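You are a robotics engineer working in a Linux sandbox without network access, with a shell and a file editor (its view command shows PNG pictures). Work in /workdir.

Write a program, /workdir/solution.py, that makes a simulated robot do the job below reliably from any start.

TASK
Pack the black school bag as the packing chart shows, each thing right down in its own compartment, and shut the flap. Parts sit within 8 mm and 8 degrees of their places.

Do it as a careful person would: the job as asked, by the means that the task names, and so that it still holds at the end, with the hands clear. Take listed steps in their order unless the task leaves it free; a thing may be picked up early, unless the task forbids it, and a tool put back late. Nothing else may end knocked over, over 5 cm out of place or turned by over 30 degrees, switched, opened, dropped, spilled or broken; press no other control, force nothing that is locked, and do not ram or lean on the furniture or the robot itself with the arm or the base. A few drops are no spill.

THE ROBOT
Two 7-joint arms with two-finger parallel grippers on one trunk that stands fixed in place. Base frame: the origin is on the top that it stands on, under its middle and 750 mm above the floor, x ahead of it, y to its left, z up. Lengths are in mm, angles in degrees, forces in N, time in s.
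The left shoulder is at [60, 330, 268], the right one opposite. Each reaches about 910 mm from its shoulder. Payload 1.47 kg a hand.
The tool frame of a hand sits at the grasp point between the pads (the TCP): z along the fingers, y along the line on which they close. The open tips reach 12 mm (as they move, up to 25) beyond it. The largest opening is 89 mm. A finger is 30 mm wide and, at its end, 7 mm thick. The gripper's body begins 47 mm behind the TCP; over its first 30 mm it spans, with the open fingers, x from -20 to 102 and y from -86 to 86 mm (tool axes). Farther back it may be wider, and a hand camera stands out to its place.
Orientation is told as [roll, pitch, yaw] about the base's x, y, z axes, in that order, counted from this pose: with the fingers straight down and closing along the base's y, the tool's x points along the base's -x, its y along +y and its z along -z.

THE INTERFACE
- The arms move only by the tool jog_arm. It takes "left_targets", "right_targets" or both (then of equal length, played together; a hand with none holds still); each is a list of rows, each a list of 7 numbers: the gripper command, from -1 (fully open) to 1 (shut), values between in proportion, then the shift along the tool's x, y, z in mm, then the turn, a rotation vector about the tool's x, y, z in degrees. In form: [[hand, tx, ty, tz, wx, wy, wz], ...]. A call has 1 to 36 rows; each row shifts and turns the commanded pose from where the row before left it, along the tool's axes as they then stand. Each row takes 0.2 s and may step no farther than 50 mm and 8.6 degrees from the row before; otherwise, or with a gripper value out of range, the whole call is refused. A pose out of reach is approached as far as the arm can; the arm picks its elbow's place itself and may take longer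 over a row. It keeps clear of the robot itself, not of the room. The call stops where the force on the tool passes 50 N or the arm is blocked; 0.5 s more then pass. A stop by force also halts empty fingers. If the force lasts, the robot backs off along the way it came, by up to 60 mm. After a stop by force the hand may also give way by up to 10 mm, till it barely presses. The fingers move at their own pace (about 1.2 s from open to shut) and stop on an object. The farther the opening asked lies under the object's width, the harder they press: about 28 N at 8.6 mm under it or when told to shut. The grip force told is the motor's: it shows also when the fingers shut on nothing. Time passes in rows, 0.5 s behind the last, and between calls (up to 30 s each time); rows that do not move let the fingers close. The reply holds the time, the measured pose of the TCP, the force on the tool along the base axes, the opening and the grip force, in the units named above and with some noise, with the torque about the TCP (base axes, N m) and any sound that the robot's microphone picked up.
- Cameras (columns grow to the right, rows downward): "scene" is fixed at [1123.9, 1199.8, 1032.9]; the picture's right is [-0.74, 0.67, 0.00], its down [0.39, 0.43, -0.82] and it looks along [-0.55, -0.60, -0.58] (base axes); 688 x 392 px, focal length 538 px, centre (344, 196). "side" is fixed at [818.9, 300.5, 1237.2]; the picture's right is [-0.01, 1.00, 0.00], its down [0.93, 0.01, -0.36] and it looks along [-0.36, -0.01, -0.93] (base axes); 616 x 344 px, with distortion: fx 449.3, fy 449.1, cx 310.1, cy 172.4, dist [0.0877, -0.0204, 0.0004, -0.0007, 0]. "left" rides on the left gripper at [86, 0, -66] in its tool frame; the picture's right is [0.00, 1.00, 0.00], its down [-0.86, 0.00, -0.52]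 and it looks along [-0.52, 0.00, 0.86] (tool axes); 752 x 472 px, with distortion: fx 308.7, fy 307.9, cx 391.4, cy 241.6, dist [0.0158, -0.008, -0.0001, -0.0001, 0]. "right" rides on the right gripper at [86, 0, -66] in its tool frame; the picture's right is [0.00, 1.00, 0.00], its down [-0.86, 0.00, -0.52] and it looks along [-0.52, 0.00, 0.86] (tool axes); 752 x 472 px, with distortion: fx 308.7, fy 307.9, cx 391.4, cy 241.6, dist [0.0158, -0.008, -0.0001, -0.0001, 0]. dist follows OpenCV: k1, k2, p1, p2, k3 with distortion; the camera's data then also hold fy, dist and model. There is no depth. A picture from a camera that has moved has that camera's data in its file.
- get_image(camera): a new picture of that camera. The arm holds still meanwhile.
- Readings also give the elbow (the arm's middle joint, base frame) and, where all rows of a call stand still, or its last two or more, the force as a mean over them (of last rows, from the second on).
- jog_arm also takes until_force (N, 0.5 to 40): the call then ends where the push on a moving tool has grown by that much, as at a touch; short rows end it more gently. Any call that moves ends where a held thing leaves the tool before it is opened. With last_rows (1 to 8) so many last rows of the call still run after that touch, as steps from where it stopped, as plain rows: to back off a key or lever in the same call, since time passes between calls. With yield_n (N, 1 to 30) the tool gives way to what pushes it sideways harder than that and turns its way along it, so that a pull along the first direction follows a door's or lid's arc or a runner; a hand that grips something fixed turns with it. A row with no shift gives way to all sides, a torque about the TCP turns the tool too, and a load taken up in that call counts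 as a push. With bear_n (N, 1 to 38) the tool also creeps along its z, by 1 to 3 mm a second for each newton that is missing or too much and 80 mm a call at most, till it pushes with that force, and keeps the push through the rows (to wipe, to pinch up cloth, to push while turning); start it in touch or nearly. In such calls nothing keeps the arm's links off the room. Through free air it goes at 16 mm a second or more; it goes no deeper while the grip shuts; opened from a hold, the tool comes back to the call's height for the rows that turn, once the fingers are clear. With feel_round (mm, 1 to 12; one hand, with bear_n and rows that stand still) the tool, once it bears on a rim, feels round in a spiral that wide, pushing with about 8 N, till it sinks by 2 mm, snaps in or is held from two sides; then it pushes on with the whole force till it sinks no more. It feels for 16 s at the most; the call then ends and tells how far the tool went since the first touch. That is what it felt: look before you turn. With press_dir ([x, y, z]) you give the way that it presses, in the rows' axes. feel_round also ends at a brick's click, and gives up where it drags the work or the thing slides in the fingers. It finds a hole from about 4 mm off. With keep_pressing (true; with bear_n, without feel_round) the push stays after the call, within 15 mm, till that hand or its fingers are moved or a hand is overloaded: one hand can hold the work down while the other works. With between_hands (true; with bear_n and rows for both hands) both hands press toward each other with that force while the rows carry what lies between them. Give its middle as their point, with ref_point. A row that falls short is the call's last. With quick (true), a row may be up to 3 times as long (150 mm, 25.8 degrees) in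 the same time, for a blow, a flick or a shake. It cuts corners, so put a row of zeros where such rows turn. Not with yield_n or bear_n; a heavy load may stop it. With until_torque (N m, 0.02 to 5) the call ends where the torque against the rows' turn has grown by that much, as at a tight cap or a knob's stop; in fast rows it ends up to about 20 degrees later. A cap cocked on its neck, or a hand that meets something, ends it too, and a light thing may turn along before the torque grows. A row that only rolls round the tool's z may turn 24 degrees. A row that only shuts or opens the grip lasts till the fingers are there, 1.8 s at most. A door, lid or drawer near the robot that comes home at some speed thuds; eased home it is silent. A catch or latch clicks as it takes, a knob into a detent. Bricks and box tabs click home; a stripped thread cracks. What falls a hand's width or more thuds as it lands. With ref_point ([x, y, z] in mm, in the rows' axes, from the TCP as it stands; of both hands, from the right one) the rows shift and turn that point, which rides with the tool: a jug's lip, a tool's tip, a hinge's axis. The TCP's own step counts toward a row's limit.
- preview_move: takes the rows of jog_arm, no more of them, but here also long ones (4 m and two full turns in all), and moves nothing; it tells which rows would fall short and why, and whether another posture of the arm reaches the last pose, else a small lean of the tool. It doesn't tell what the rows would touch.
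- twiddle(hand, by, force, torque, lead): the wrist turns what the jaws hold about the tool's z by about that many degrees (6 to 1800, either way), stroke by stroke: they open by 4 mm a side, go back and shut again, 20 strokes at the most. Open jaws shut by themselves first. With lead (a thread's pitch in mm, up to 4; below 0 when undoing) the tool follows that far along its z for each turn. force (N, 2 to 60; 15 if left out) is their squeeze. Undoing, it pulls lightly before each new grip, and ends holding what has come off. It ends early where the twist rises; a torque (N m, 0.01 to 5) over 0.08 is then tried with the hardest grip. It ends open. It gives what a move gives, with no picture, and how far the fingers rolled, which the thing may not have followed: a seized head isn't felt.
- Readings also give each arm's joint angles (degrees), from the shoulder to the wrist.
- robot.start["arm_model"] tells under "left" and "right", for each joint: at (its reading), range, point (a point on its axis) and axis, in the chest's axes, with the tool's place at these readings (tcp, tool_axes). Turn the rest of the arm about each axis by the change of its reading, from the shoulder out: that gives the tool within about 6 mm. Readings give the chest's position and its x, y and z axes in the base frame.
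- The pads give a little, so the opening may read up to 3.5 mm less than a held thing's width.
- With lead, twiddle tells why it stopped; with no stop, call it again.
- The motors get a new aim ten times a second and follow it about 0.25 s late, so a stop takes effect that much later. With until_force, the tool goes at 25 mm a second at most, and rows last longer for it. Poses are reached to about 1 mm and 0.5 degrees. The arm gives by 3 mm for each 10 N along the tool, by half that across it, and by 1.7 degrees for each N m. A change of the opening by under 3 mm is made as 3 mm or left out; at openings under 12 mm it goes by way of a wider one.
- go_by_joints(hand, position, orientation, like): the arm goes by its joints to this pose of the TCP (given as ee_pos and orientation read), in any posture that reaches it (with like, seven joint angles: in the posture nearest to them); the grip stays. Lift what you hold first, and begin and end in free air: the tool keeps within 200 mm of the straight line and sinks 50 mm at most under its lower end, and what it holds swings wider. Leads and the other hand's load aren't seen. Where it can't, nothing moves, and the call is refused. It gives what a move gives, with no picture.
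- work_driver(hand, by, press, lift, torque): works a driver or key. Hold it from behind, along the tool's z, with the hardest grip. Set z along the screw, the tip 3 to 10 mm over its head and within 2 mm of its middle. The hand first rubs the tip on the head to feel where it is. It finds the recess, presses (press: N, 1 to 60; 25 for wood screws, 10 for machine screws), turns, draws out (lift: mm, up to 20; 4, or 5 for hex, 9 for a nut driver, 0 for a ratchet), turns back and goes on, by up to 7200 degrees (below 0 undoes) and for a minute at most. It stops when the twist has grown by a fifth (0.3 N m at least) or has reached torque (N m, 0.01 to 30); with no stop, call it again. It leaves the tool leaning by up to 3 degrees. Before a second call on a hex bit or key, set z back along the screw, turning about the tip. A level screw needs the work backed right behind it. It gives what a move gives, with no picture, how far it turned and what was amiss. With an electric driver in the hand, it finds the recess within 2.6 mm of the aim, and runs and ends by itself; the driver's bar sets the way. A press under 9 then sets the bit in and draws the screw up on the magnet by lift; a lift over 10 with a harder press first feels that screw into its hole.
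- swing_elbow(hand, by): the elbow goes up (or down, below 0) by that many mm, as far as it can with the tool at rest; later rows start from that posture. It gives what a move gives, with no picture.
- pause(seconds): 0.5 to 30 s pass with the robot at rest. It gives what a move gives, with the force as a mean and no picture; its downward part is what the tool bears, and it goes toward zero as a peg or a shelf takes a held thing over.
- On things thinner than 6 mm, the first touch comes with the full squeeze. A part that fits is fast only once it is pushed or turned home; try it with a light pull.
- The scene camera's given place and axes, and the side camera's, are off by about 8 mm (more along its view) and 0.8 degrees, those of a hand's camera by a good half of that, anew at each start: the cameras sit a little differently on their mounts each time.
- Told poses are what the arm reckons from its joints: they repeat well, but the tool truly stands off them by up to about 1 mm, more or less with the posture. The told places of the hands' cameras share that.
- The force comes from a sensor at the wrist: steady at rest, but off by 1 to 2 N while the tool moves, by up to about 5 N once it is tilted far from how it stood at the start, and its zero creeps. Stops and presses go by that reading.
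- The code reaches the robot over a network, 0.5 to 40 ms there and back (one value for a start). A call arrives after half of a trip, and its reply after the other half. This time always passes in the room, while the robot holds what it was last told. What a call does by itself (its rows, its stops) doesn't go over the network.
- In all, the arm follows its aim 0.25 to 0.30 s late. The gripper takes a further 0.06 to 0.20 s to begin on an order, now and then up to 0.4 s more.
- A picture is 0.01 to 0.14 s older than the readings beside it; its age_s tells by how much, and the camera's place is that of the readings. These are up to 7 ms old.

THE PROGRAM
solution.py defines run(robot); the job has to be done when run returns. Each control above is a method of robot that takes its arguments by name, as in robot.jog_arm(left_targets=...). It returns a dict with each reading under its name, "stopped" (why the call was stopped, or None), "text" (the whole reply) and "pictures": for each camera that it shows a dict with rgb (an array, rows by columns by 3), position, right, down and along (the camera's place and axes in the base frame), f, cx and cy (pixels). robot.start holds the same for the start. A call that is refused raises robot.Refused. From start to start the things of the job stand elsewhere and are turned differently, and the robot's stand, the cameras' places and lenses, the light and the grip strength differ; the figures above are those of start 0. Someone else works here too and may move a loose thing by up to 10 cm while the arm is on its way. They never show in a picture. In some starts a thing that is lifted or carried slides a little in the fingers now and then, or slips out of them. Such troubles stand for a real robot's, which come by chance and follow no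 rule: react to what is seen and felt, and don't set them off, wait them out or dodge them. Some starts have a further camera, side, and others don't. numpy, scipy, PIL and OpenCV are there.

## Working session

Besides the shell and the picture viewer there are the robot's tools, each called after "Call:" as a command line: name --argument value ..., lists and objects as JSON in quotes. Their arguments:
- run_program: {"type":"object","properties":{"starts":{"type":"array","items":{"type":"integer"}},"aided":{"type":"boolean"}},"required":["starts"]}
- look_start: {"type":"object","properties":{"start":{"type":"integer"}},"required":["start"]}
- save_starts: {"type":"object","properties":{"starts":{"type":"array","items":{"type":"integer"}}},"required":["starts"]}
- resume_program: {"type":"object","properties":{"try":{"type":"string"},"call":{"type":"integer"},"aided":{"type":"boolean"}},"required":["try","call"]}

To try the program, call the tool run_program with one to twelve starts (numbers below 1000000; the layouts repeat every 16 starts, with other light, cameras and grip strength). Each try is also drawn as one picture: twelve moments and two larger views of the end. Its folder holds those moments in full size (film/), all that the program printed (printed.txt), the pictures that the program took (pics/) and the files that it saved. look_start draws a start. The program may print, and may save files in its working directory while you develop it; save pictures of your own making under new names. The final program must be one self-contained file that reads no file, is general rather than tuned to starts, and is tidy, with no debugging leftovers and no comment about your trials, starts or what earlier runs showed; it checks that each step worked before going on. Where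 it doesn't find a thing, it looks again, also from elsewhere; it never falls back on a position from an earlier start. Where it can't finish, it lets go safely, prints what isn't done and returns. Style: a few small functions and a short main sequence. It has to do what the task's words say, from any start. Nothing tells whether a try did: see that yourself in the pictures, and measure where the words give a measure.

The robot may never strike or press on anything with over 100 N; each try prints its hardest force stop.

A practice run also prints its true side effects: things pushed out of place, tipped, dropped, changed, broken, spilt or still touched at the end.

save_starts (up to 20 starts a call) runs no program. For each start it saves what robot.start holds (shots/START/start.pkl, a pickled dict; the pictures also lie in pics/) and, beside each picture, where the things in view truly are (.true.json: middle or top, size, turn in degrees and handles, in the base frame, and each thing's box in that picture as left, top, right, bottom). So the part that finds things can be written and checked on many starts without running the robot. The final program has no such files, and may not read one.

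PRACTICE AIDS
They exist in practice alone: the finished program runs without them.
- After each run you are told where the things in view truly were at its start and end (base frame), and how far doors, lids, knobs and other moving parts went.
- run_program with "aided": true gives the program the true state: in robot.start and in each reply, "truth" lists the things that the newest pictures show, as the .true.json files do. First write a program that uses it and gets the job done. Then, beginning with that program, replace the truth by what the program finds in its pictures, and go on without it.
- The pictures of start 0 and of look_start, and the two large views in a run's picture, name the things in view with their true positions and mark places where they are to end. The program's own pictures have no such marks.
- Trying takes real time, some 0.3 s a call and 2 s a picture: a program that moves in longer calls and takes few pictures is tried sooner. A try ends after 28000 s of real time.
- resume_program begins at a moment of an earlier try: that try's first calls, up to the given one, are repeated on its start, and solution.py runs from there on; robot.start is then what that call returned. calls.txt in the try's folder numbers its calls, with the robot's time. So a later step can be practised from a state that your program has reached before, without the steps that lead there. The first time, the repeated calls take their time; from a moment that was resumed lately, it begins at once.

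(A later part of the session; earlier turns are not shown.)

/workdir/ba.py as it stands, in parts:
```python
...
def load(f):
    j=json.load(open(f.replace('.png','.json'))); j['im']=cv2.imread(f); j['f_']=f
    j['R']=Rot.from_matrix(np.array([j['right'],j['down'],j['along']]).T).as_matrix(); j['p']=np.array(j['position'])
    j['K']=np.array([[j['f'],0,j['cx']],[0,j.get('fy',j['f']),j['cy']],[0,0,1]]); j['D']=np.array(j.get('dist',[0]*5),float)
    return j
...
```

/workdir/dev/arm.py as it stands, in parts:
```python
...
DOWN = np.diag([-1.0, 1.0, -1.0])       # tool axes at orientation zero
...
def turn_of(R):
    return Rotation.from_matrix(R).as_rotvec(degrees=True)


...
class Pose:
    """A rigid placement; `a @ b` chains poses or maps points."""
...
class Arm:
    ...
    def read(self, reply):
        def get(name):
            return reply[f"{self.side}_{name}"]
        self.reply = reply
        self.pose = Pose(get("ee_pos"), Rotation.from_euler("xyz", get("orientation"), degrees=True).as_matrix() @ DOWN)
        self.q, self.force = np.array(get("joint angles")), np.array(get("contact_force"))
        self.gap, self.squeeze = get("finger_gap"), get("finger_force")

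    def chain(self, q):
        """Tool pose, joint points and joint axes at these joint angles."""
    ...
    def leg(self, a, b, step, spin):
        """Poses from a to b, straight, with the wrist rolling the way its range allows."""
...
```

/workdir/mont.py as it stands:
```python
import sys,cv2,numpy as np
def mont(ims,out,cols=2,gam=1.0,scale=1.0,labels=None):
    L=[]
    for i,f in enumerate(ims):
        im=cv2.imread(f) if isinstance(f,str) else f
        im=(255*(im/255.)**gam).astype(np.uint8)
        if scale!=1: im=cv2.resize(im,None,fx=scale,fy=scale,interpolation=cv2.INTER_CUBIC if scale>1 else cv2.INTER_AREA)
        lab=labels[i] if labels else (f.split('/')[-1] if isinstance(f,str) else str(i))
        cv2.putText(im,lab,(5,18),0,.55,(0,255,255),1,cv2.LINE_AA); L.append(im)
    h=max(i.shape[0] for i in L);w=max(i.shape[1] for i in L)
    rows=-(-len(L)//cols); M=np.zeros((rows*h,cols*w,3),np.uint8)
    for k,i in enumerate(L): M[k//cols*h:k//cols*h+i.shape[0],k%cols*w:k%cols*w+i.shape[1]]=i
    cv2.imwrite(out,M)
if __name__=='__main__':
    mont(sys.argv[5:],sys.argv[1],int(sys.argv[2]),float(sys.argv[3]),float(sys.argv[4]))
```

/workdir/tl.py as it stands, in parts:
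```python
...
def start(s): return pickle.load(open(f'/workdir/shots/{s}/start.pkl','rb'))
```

View /workdir/v/a.png

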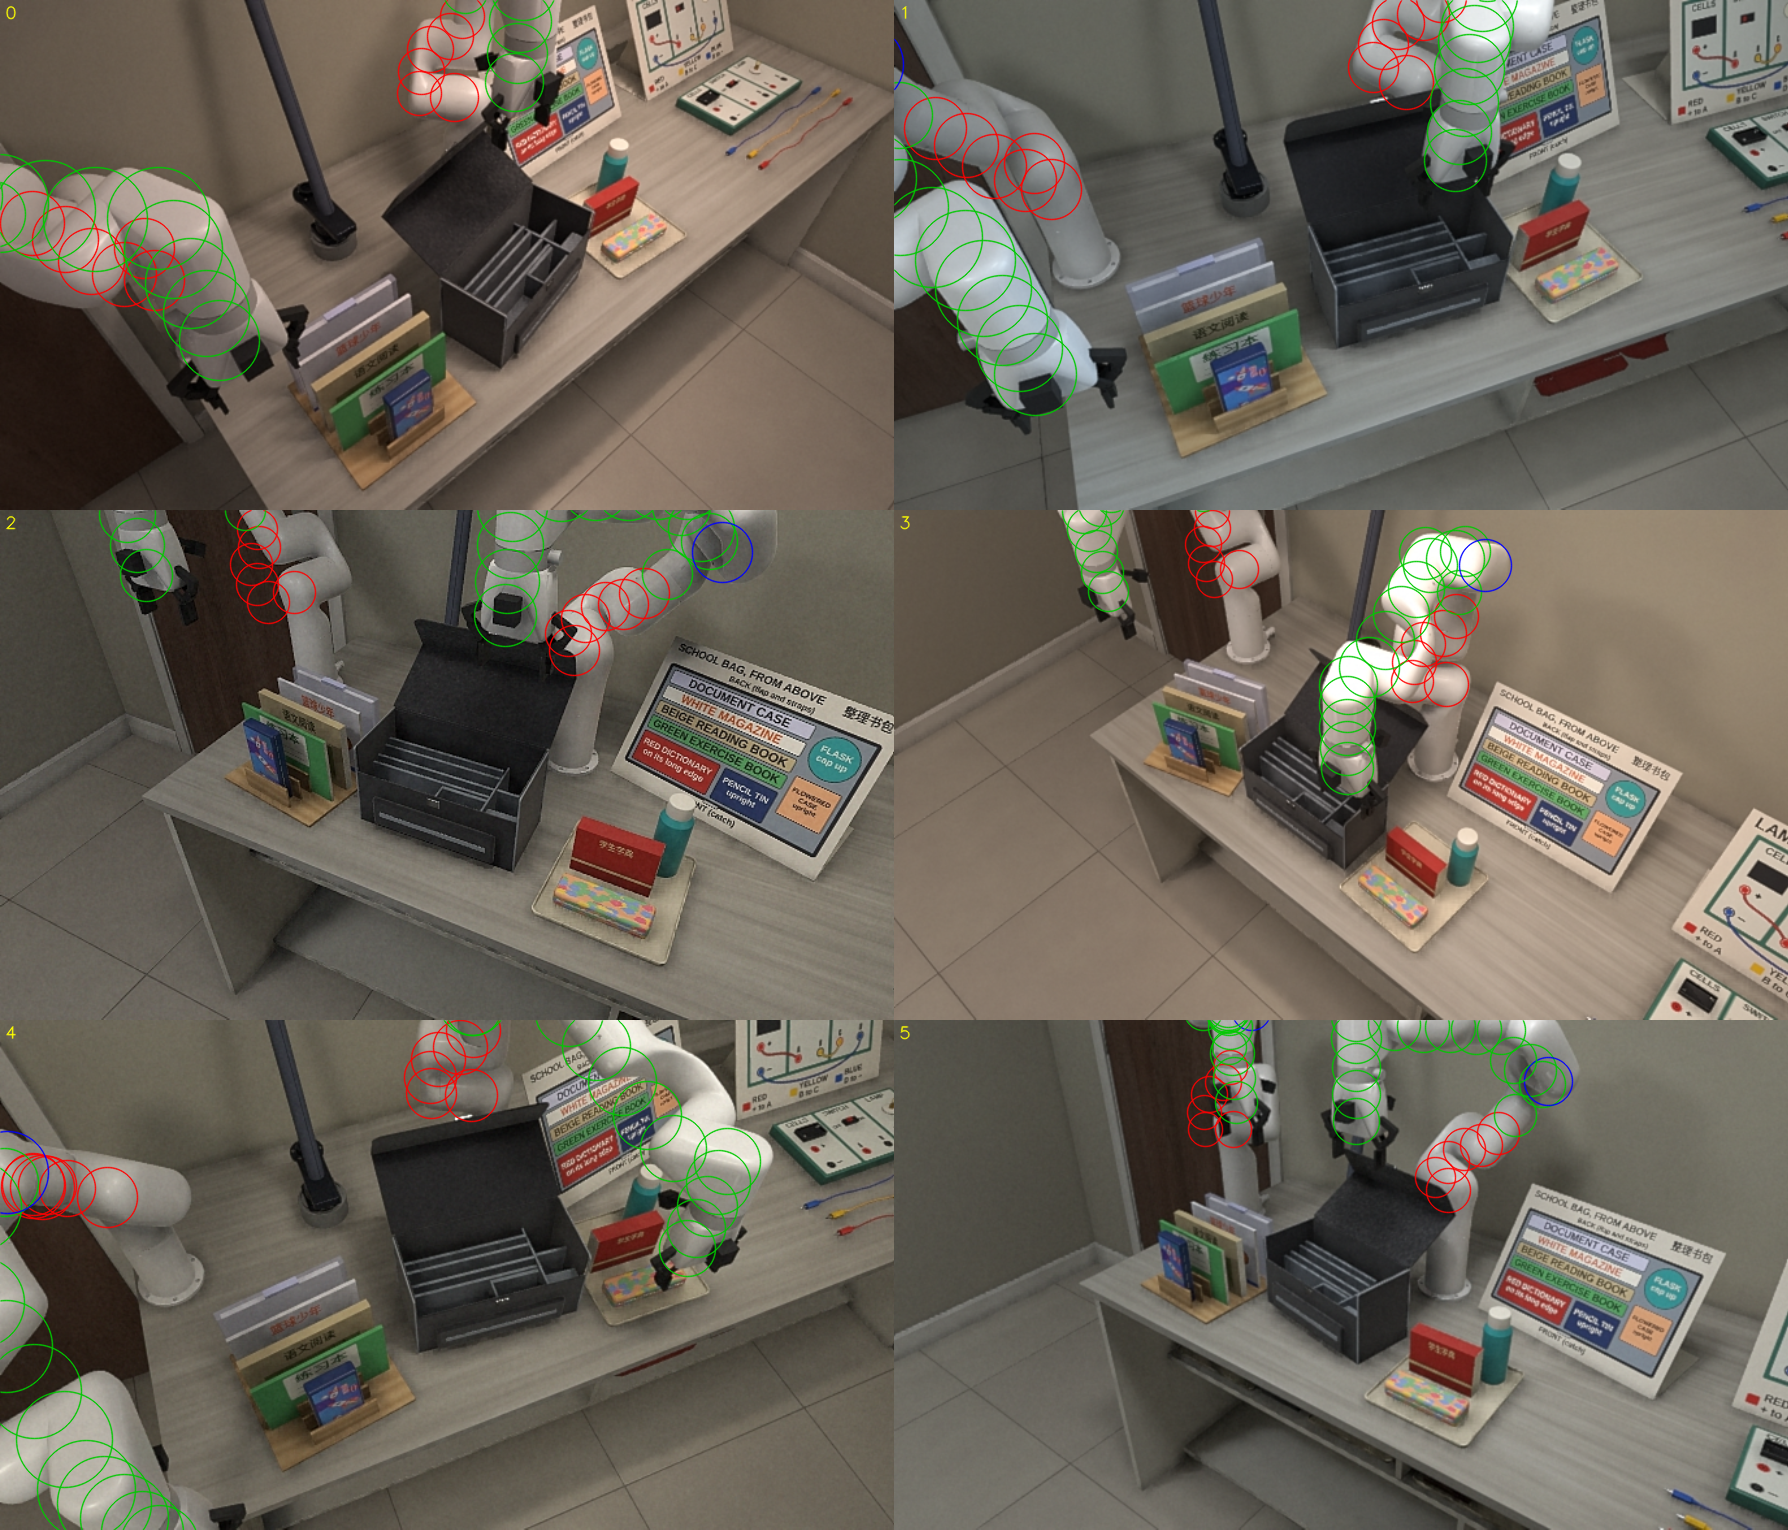

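```bash
cd /workdir; d=runs/008_start10/pics; python mont.py v/a.png 2 0.7 1 $d/007_left.png $d/010_left.png $d/015_left.png $d/020_left.png $d/034_right.png $d/036_right.png $d/041_right.png $d/044_right.png; cat $d/007_left.json
```

```text
{"position": [485.9, 230.3, 414.3], "right": [-0.0011, -1.0, -0.0067], "down": [-0.8547, -0.0026, 0.519], "along": [-0.519, 0.0063, -0.8547], "f": 308.7, "cx": 391.4, "cy": 241.6, "fy": 307.9, "dist": [0.0158, -0.008, -0.0001, -0.0001, 0], "model": "radial", "age_s": 0.035}
```

View /workdir/v/a.png

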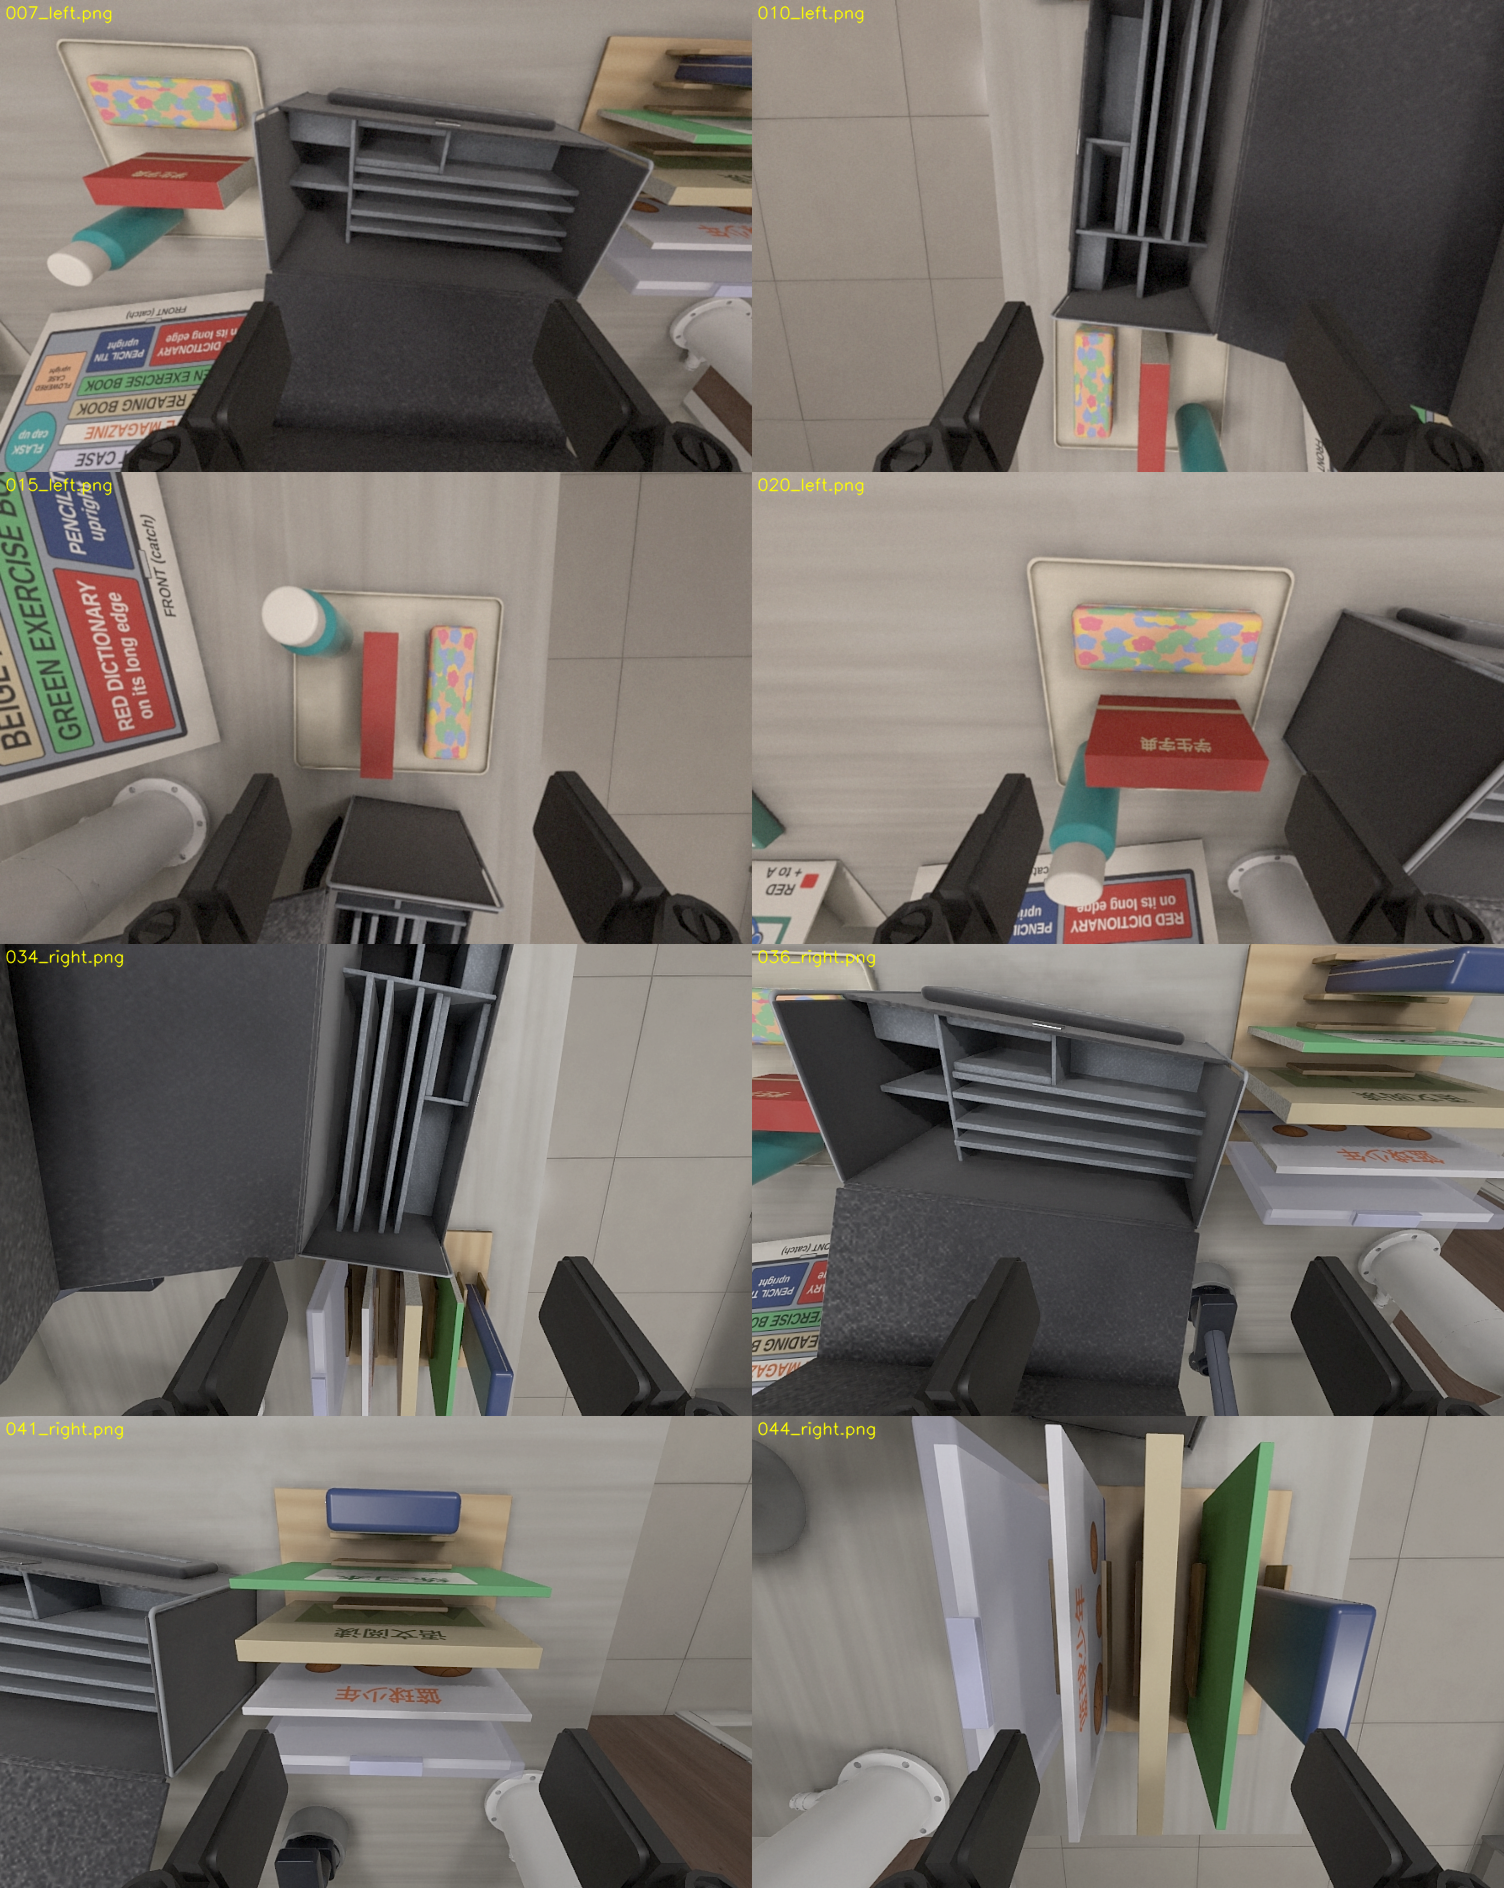

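```bash
cd /workdir; cat runs/008_start10/printed.txt | cut -c1-230; python - <<'E'
import pickle
s=pickle.load(open('shots/10/start.pkl','rb'))
print(s.keys()); print(s['arm_model']); print(s['pictures']['left'].keys())
E
```

```text
  [1] 1.1 jog_arm L [363.7, 285.6, 399.5] [0.0, 0.0, 0.0] F[0.0, 0.3, -0.1] gap 89.0/0.0 q[56, -38, -29, 116, -18, 98, -151] 
  [2] 4.4 go_by_joints L [420.1, 450.4, 400.1] [-0.1, -0.1, -180.0] F[-0.2, 0.2, 0.3] gap 89.0/0.0 q[-17, -17, -1, 106, 0, 91, -18] 
  [3] 5.4 jog_arm R [433.5, -329.4, 399.7] [0.0, -0.1, 0.1] F[-0.1, 0.2, -0.1] gap 89.0/0.0 q[67, -32, -46, 106, -23, 97, -157] 
  [4] 8.0 go_by_joints R [380.1, -150.1, 399.7] [0.0, 0.0, -90.0] F[0.0, 0.0, 0.4] gap 89.0/0.0 q[29, -20, 0, 109, 0, 91, -61] 
  [5] 9.9 jog_arm L [399.2, 230.2, 349.3] [-0.4, -0.1, 179.9] F[0.3, 0.1, 0.1] gap 89.0/0.1 q[-7, -25, 18, 120, 7, 84, 9] 
  [7] 13.3 jog_arm L [359.2, 289.7, 330.5] [0.2, 22.0, 89.9] F[0.5, 0.0, -0.2] gap 89.0/0.0 q[10, -36, -14, 133, 14, 82, -93] 
  [9] 19.3 jog_arm L [359.2, 169.8, 330.4] [-0.1, 22.1, -90.2] F[-0.2, 0.6, 0.3] gap 89.0/0.0 q[-39, -42, 57, 117, 12, 93, 99] 
  [11] 21.6 jog_arm L [378.6, 480.8, 299.8] [-0.1, 21.9, -90.1] F[-0.2, 0.2, 0.0] gap 89.0/0.2 q[-47, -35, 28, 137, -5, 66, 69] {}['the left upper arm leant on something, up to 17 N']
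  [13] 22.6 jog_arm L [379.4, 480.6, 230.2] [0.0, 10.0, -90.0] F[-0.1, 0.0, -0.2] gap 89.0/0.1 q[-47, -28, 24, 143, 2, 59, 64] {}['the left upper arm leant on something, up to 5 N']
  [15] 25.8 jog_arm L [438.9, 510.4, 220.2] [0.0, 0.0, -180.0] F[0.1, 0.0, 0.1] gap 89.0/0.1 q[-34, -9, 8, 128, 1, 61, -27] 
  [17] 27.6 jog_arm L [499.1, 510.6, 119.9] [-0.2, -35.1, -179.7] F[0.0, -0.3, -0.5] gap 89.0/0.1 q[-26, 36, 12, 86, -15, 94, -10] 
  [19] 29.3 jog_arm L [498.6, 510.5, 250.8] [-0.2, 0.2, -180.0] F[-0.1, -0.2, -0.1] gap 89.0/0.1 q[-35, 0, 13, 113, 0, 67, -22] 
  [21] 32.7 jog_arm L [378.7, 540.0, 240.3] [-0.2, 15.0, 90.1] F[0.7, -0.1, -0.3] gap 89.0/0.1 q[-37, -10, -3, 125, 12, 75, -134] 
  [23] 33.8 jog_arm L [419.1, 600.2, 240.1] [0.3, 0.1, 90.1] F[0.4, -0.3, -0.3] gap 89.0/0.0 q[-36, -4, -1, 119, 0, 65, -127] 
  [25] 35.5 jog_arm L [418.4, 600.1, 401.2] [0.1, -0.1, 90.1] F[0.3, 0.0, 0.0] gap 89.0/0.0 q[-35, -4, -2, 93, 0, 91, -127] 
  [27] 38.1 jog_arm R [359.7, 130.5, 339.8] [0.0, 14.8, -90.1] F[-0.1, 0.2, 0.1] gap 89.0/0.2 q[39, 4, 16, 98, 8, 66, -38] 
  [29] 41.5 jog_arm R [370.2, 100.2, 339.6] [0.1, 0.0, 179.8] F[0.3, 0.0, 0.4] gap 89.0/0.0 q[44, 11, 12, 86, -2, 84, 56] 
  [31] 44.0 jog_arm R [360.3, 59.2, 339.9] [-0.2, 0.0, 109.8] F[-0.1, -0.1, 0.5] gap 89.0/0.1 q[45, 2, 8, 96, 0, 82, 123] 
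  [33] 46.8 jog_arm R [379.8, -130.4, 299.4] [0.0, 9.9, -180.0] F[-0.1, 0.1, 0.3] gap 89.0/0.0 q[44, -27, -8, 133, -10, 66, 41] 
  [35] 50.2 jog_arm R [370.0, -129.9, 239.6] [0.2, 14.9, -90.1] F[0.3, 0.3, -0.4] gap 89.0/0.1 q[67, -32, -37, 142, -8, 56, -53] 
  [37] 51.4 jog_arm R [290.4, -130.4, 219.7] [0.2, 10.1, -90.2] F[-0.2, 0.2, 0.0] gap 89.0/0.1 q[63, -42, -24, 153, -10, 59, -42] 
  [39] 53.3 jog_arm R [470.9, -129.8, 219.8] [-0.1, 10.1, -90.1] F[-0.1, 0.0, 0.4] gap 89.0/0.2 q[71, -7, -48, 125, 5, 56, -69] 
  [41] 56.6 jog_arm R [560.0, -129.9, 149.5] [0.0, -25.0, -179.9] F[-0.1, 0.3, -0.2] gap 89.0/0.0 q[49, 48, -50, 73, 36, 99, 0] 
  [43] 58.2 jog_arm R [560.1, -129.3, 299.6] [-0.2, 0.0, 179.8] F[0.2, 0.3, 0.2] gap 89.0/0.0 q[75, 24, -67, 90, 22, 81, 7] 
  [45] 61.6 jog_arm R [369.4, -319.6, 200.1] [-0.3, -20.1, 90.0] F[0.0, -0.3, 0.5] gap 89.0/0.1 q[119, 39, -137, 146, 44, 80, 48] 
dict_keys(['stopped', 'text', 'time', 'left_ee_pos', 'left_orientation', 'left_contact_force', 'left_wrist_torque', 'left_finger_gap', 'left_finger_force', 'left_joint angles', 'left_elbow', 'right_ee_pos', 'right_orientation', 'right_contact_force', 'right_wrist_torque', 'right_finger_gap', 'right_finger_force', 'right_joint angles', 'right_elbow', 'chest position', 'chest axes', 'pictures', 'arm_model'])
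{'left': {'at': [54.51, -41.49, -31.16, 128.35, -19.99, 88.83, -149.41], 'range': [[-175.0, 175.0], [-116.0, 118.0], [-175.0, 175.0], [-3.0, 181.0], [-175.0, 175.0], [-95.0, 178.0], [-175.0, 175.0]], 'point': [[60.0, 330.0, 0.0], [60.0, 330.0, 0.0], [-52.7, 488.1, 219.5], [-11.0, 476.4, 249.3], [298.6, 324.4, 315.2], [298.6, 324.4, 315.2], [364.0, 285.7, 218.2]], 'axis': [[0.0, 0.0, -1.0], [0.8143, 0.5805, 0.0], [0.3846, -0.5395, -0.749], [0.4718, 0.8123, -0.3428], [-0.8609, 0.5084, 0.0201], [0.5085, 0.861, -0.001], [0.0002, 0.001, 1.0]], 'slides': [False, False, False, False, False, False, False], 'tcp': [364.0, 285.5, 68.4], 'tool_axes': [[-1.0, -0.0005, 0.0002], [-0.0005, 1.0, -0.001], [-0.0002, -0.001, -1.0]]}, 'right': {'at': [66.28, -35.92, -48.26, 117.98, -25.95, 88.0, -155.01], 'range': [[-175.0, 175.0], [-116.0, 118.0], [-175.0, 175.0], [-3.0, 181.0], [-175.0, 175.0], [-95.0, 178.0], [-175.0, 175.0]], 'point': [[60.0, -330.0, 0.0], [60.0, -330.0, 0.0], [-9.2, -487.4, 237.3], [38.1, -477.2, 257.8], [364.8, -362.1, 315.5], [364.8, -362.1, 315.5], [433.6, -329.9, 218.5]], 'axis': [[0.0, 0.0, 1.0], [-0.9155, 0.4023, 0.0], [-0.236, -0.5371, 0.8098], [-0.3665, 0.821, 0.4377], [0.9055, 0.4228, -0.0349], [-0.4231, 0.9061, 0.0004], [-0.0002, 0.0004, -1.0]], 'slides': [False, False, False, False, False, False, False], 'tcp': [433.6, -329.9, 68.7], 'tool_axes': [[-1.0, -0.0006, 0.0002], [-0.0006, 1.0, 0.0004], [-0.0002, 0.0004, -1.0]]}}
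dict_keys(['position', 'right', 'down', 'along', 'f', 'cx', 'cy', 'fy', 'dist', 'model', 'age_s', 'rgb'])
```

```bash
cd /workdir; cat > /tmp/t1.py <<'E'
exec(open('dev/arm.py').read())
import pickle,re
np.set_printoptions(precision=0,suppress=True,linewidth=200)
class Rb: start=pickle.load(open('shots/10/start.pkl','rb'))
A={'L':Arm(Rb,'left'),'R':Arm(Rb,'right')}
last={}
for l in open('runs/008_start10/printed.txt'):
    m=re.search(r'(\w+) ([LR]) (\[.*?\]) (\[.*?\]).*q(\[.*?\])',l)
    if not m: continue
    a=A[m[2]]; P=Pose(eval(m[3]),Rotation.from_euler('xyz',eval(m[4]),degrees=True).as_matrix()@DOWN); q=np.array(eval(m[5]),float)
    if m[1]=='jog_arm' and m[2] in last:
        P0,q0=last[m[2]]
        out=[]
        for W in (np.ones(7),np.array([1,1,1,1,1,1,3.]),np.array([1,1,1,1,3,3,3.])):
            qq=q0.copy()
            for pose in a.leg(P0,P,8,2):
                tool,pts,ax=a.chain(qq); miss=np.r_[pose.p-tool.p,4*turn_of(pose.R@tool.R.T)]
                J=np.r_[np.radians(np.cross(ax,tool.p-pts).T),4*ax.T]*W
                qq+=W*(J.T@np.linalg.solve(J@J.T+.002*np.eye(6),miss))
            out.append(qq[0]-q0[0])
        print(m[2],q0,q,'dJ1',q[0]-q0[0],np.array(out))
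    last[m[2]]=(P,q)
E
python /tmp/t1.py
```

```text
L [-17. -17.  -1. 106.   0.  91. -18.] [ -7. -25.  18. 120.   7.  84.   9.] dJ1 10.0 [ 9. 14. 13.]
L [ -7. -25.  18. 120.   7.  84.   9.] [ 10. -36. -14. 133.  14.  82. -93.] dJ1 17.0 [18. -2. -5.]
L [ 10. -36. -14. 133.  14.  82. -93.] [-39. -42.  57. 117.  12.  93.  99.] dJ1 -49.0 [-49.   5.  11.]
L [-39. -42.  57. 117.  12.  93.  99.] [-47. -35.  28. 137.  -5.  66.  69.] dJ1 -8.0 [ -9. -18. -13.]
L [-47. -35.  28. 137.  -5.  66.  69.] [-47. -28.  24. 143.   2.  59.  64.] dJ1 0.0 [ 1.  0. -2.]
L [-47. -28.  24. 143.   2.  59.  64.] [-34.  -9.   8. 128.   1.  61. -27.] dJ1 13.0 [11. -1. -1.]
L [-34.  -9.   8. 128.   1.  61. -27.] [-26.  36.  12.  86. -15.  94. -10.] dJ1 8.0 [9. 9. 8.]
L [-26.  36.  12.  86. -15.  94. -10.] [-35.   0.  13. 113.   0.  67. -22.] dJ1 -9.0 [-10.  -9.  -6.]
L [-35.   0.  13. 113.   0.  67. -22.] [ -37.  -10.   -3.  125.   12.   75. -134.] dJ1 -2.0 [-4. -8. -8.]
L [ -37.  -10.   -3.  125.   12.   75. -134.] [ -36.   -4.   -1.  119.    0.   65. -127.] dJ1 1.0 [0. 1. 1.]
L [ -36.   -4.   -1.  119.    0.   65. -127.] [ -35.   -4.   -2.   93.    0.   91. -127.] dJ1 1.0 [0. 0. 0.]
R [ 29. -20.   0. 109.   0.  91. -61.] [ 39.   4.  16.  98.   8.  66. -38.] dJ1 10.0 [11. 12. 12.]
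R [ 39.   4.  16.  98.   8.  66. -38.] [44. 11. 12. 86. -2. 84. 56.] dJ1 5.0 [6. 2. 1.]
R [44. 11. 12. 86. -2. 84. 56.] [ 45.   2.   8.  96.   0.  82. 123.] dJ1 1.0 [ 1. -2. -2.]
R [ 45.   2.   8.  96.   0.  82. 123.] [ 44. -27.  -8. 133. -10.  66.  41.] dJ1 -1.0 [-1. -8. -7.]
R [ 44. -27.  -8. 133. -10.  66.  41.] [ 67. -32. -37. 142.  -8.  56. -53.] dJ1 23.0 [22.  3. -1.]
R [ 67. -32. -37. 142.  -8.  56. -53.] [ 63. -42. -24. 153. -10.  59. -42.] dJ1 -4.0 [-3. -1.  1.]
R [ 63. -42. -24. 153. -10.  59. -42.] [ 71.  -7. -48. 125.   5.  56. -69.] dJ1 8.0 [ 8.  2. -2.]
R [ 71.  -7. -48. 125.   5.  56. -69.] [ 49.  48. -50.  73.  36.  99.   0.] dJ1 -22.0 [-22. -26. -23.]
R [ 49.  48. -50.  73.  36.  99.   0.] [ 75.  24. -67.  90.  22.  81.   7.] dJ1 26.0 [26. 25. 19.]
R [ 75.  24. -67.  90.  22.  81.   7.] [ 119.   39. -137.  146.   44.   80.   48.] dJ1 44.0 [ 48. -23. -22.]
```

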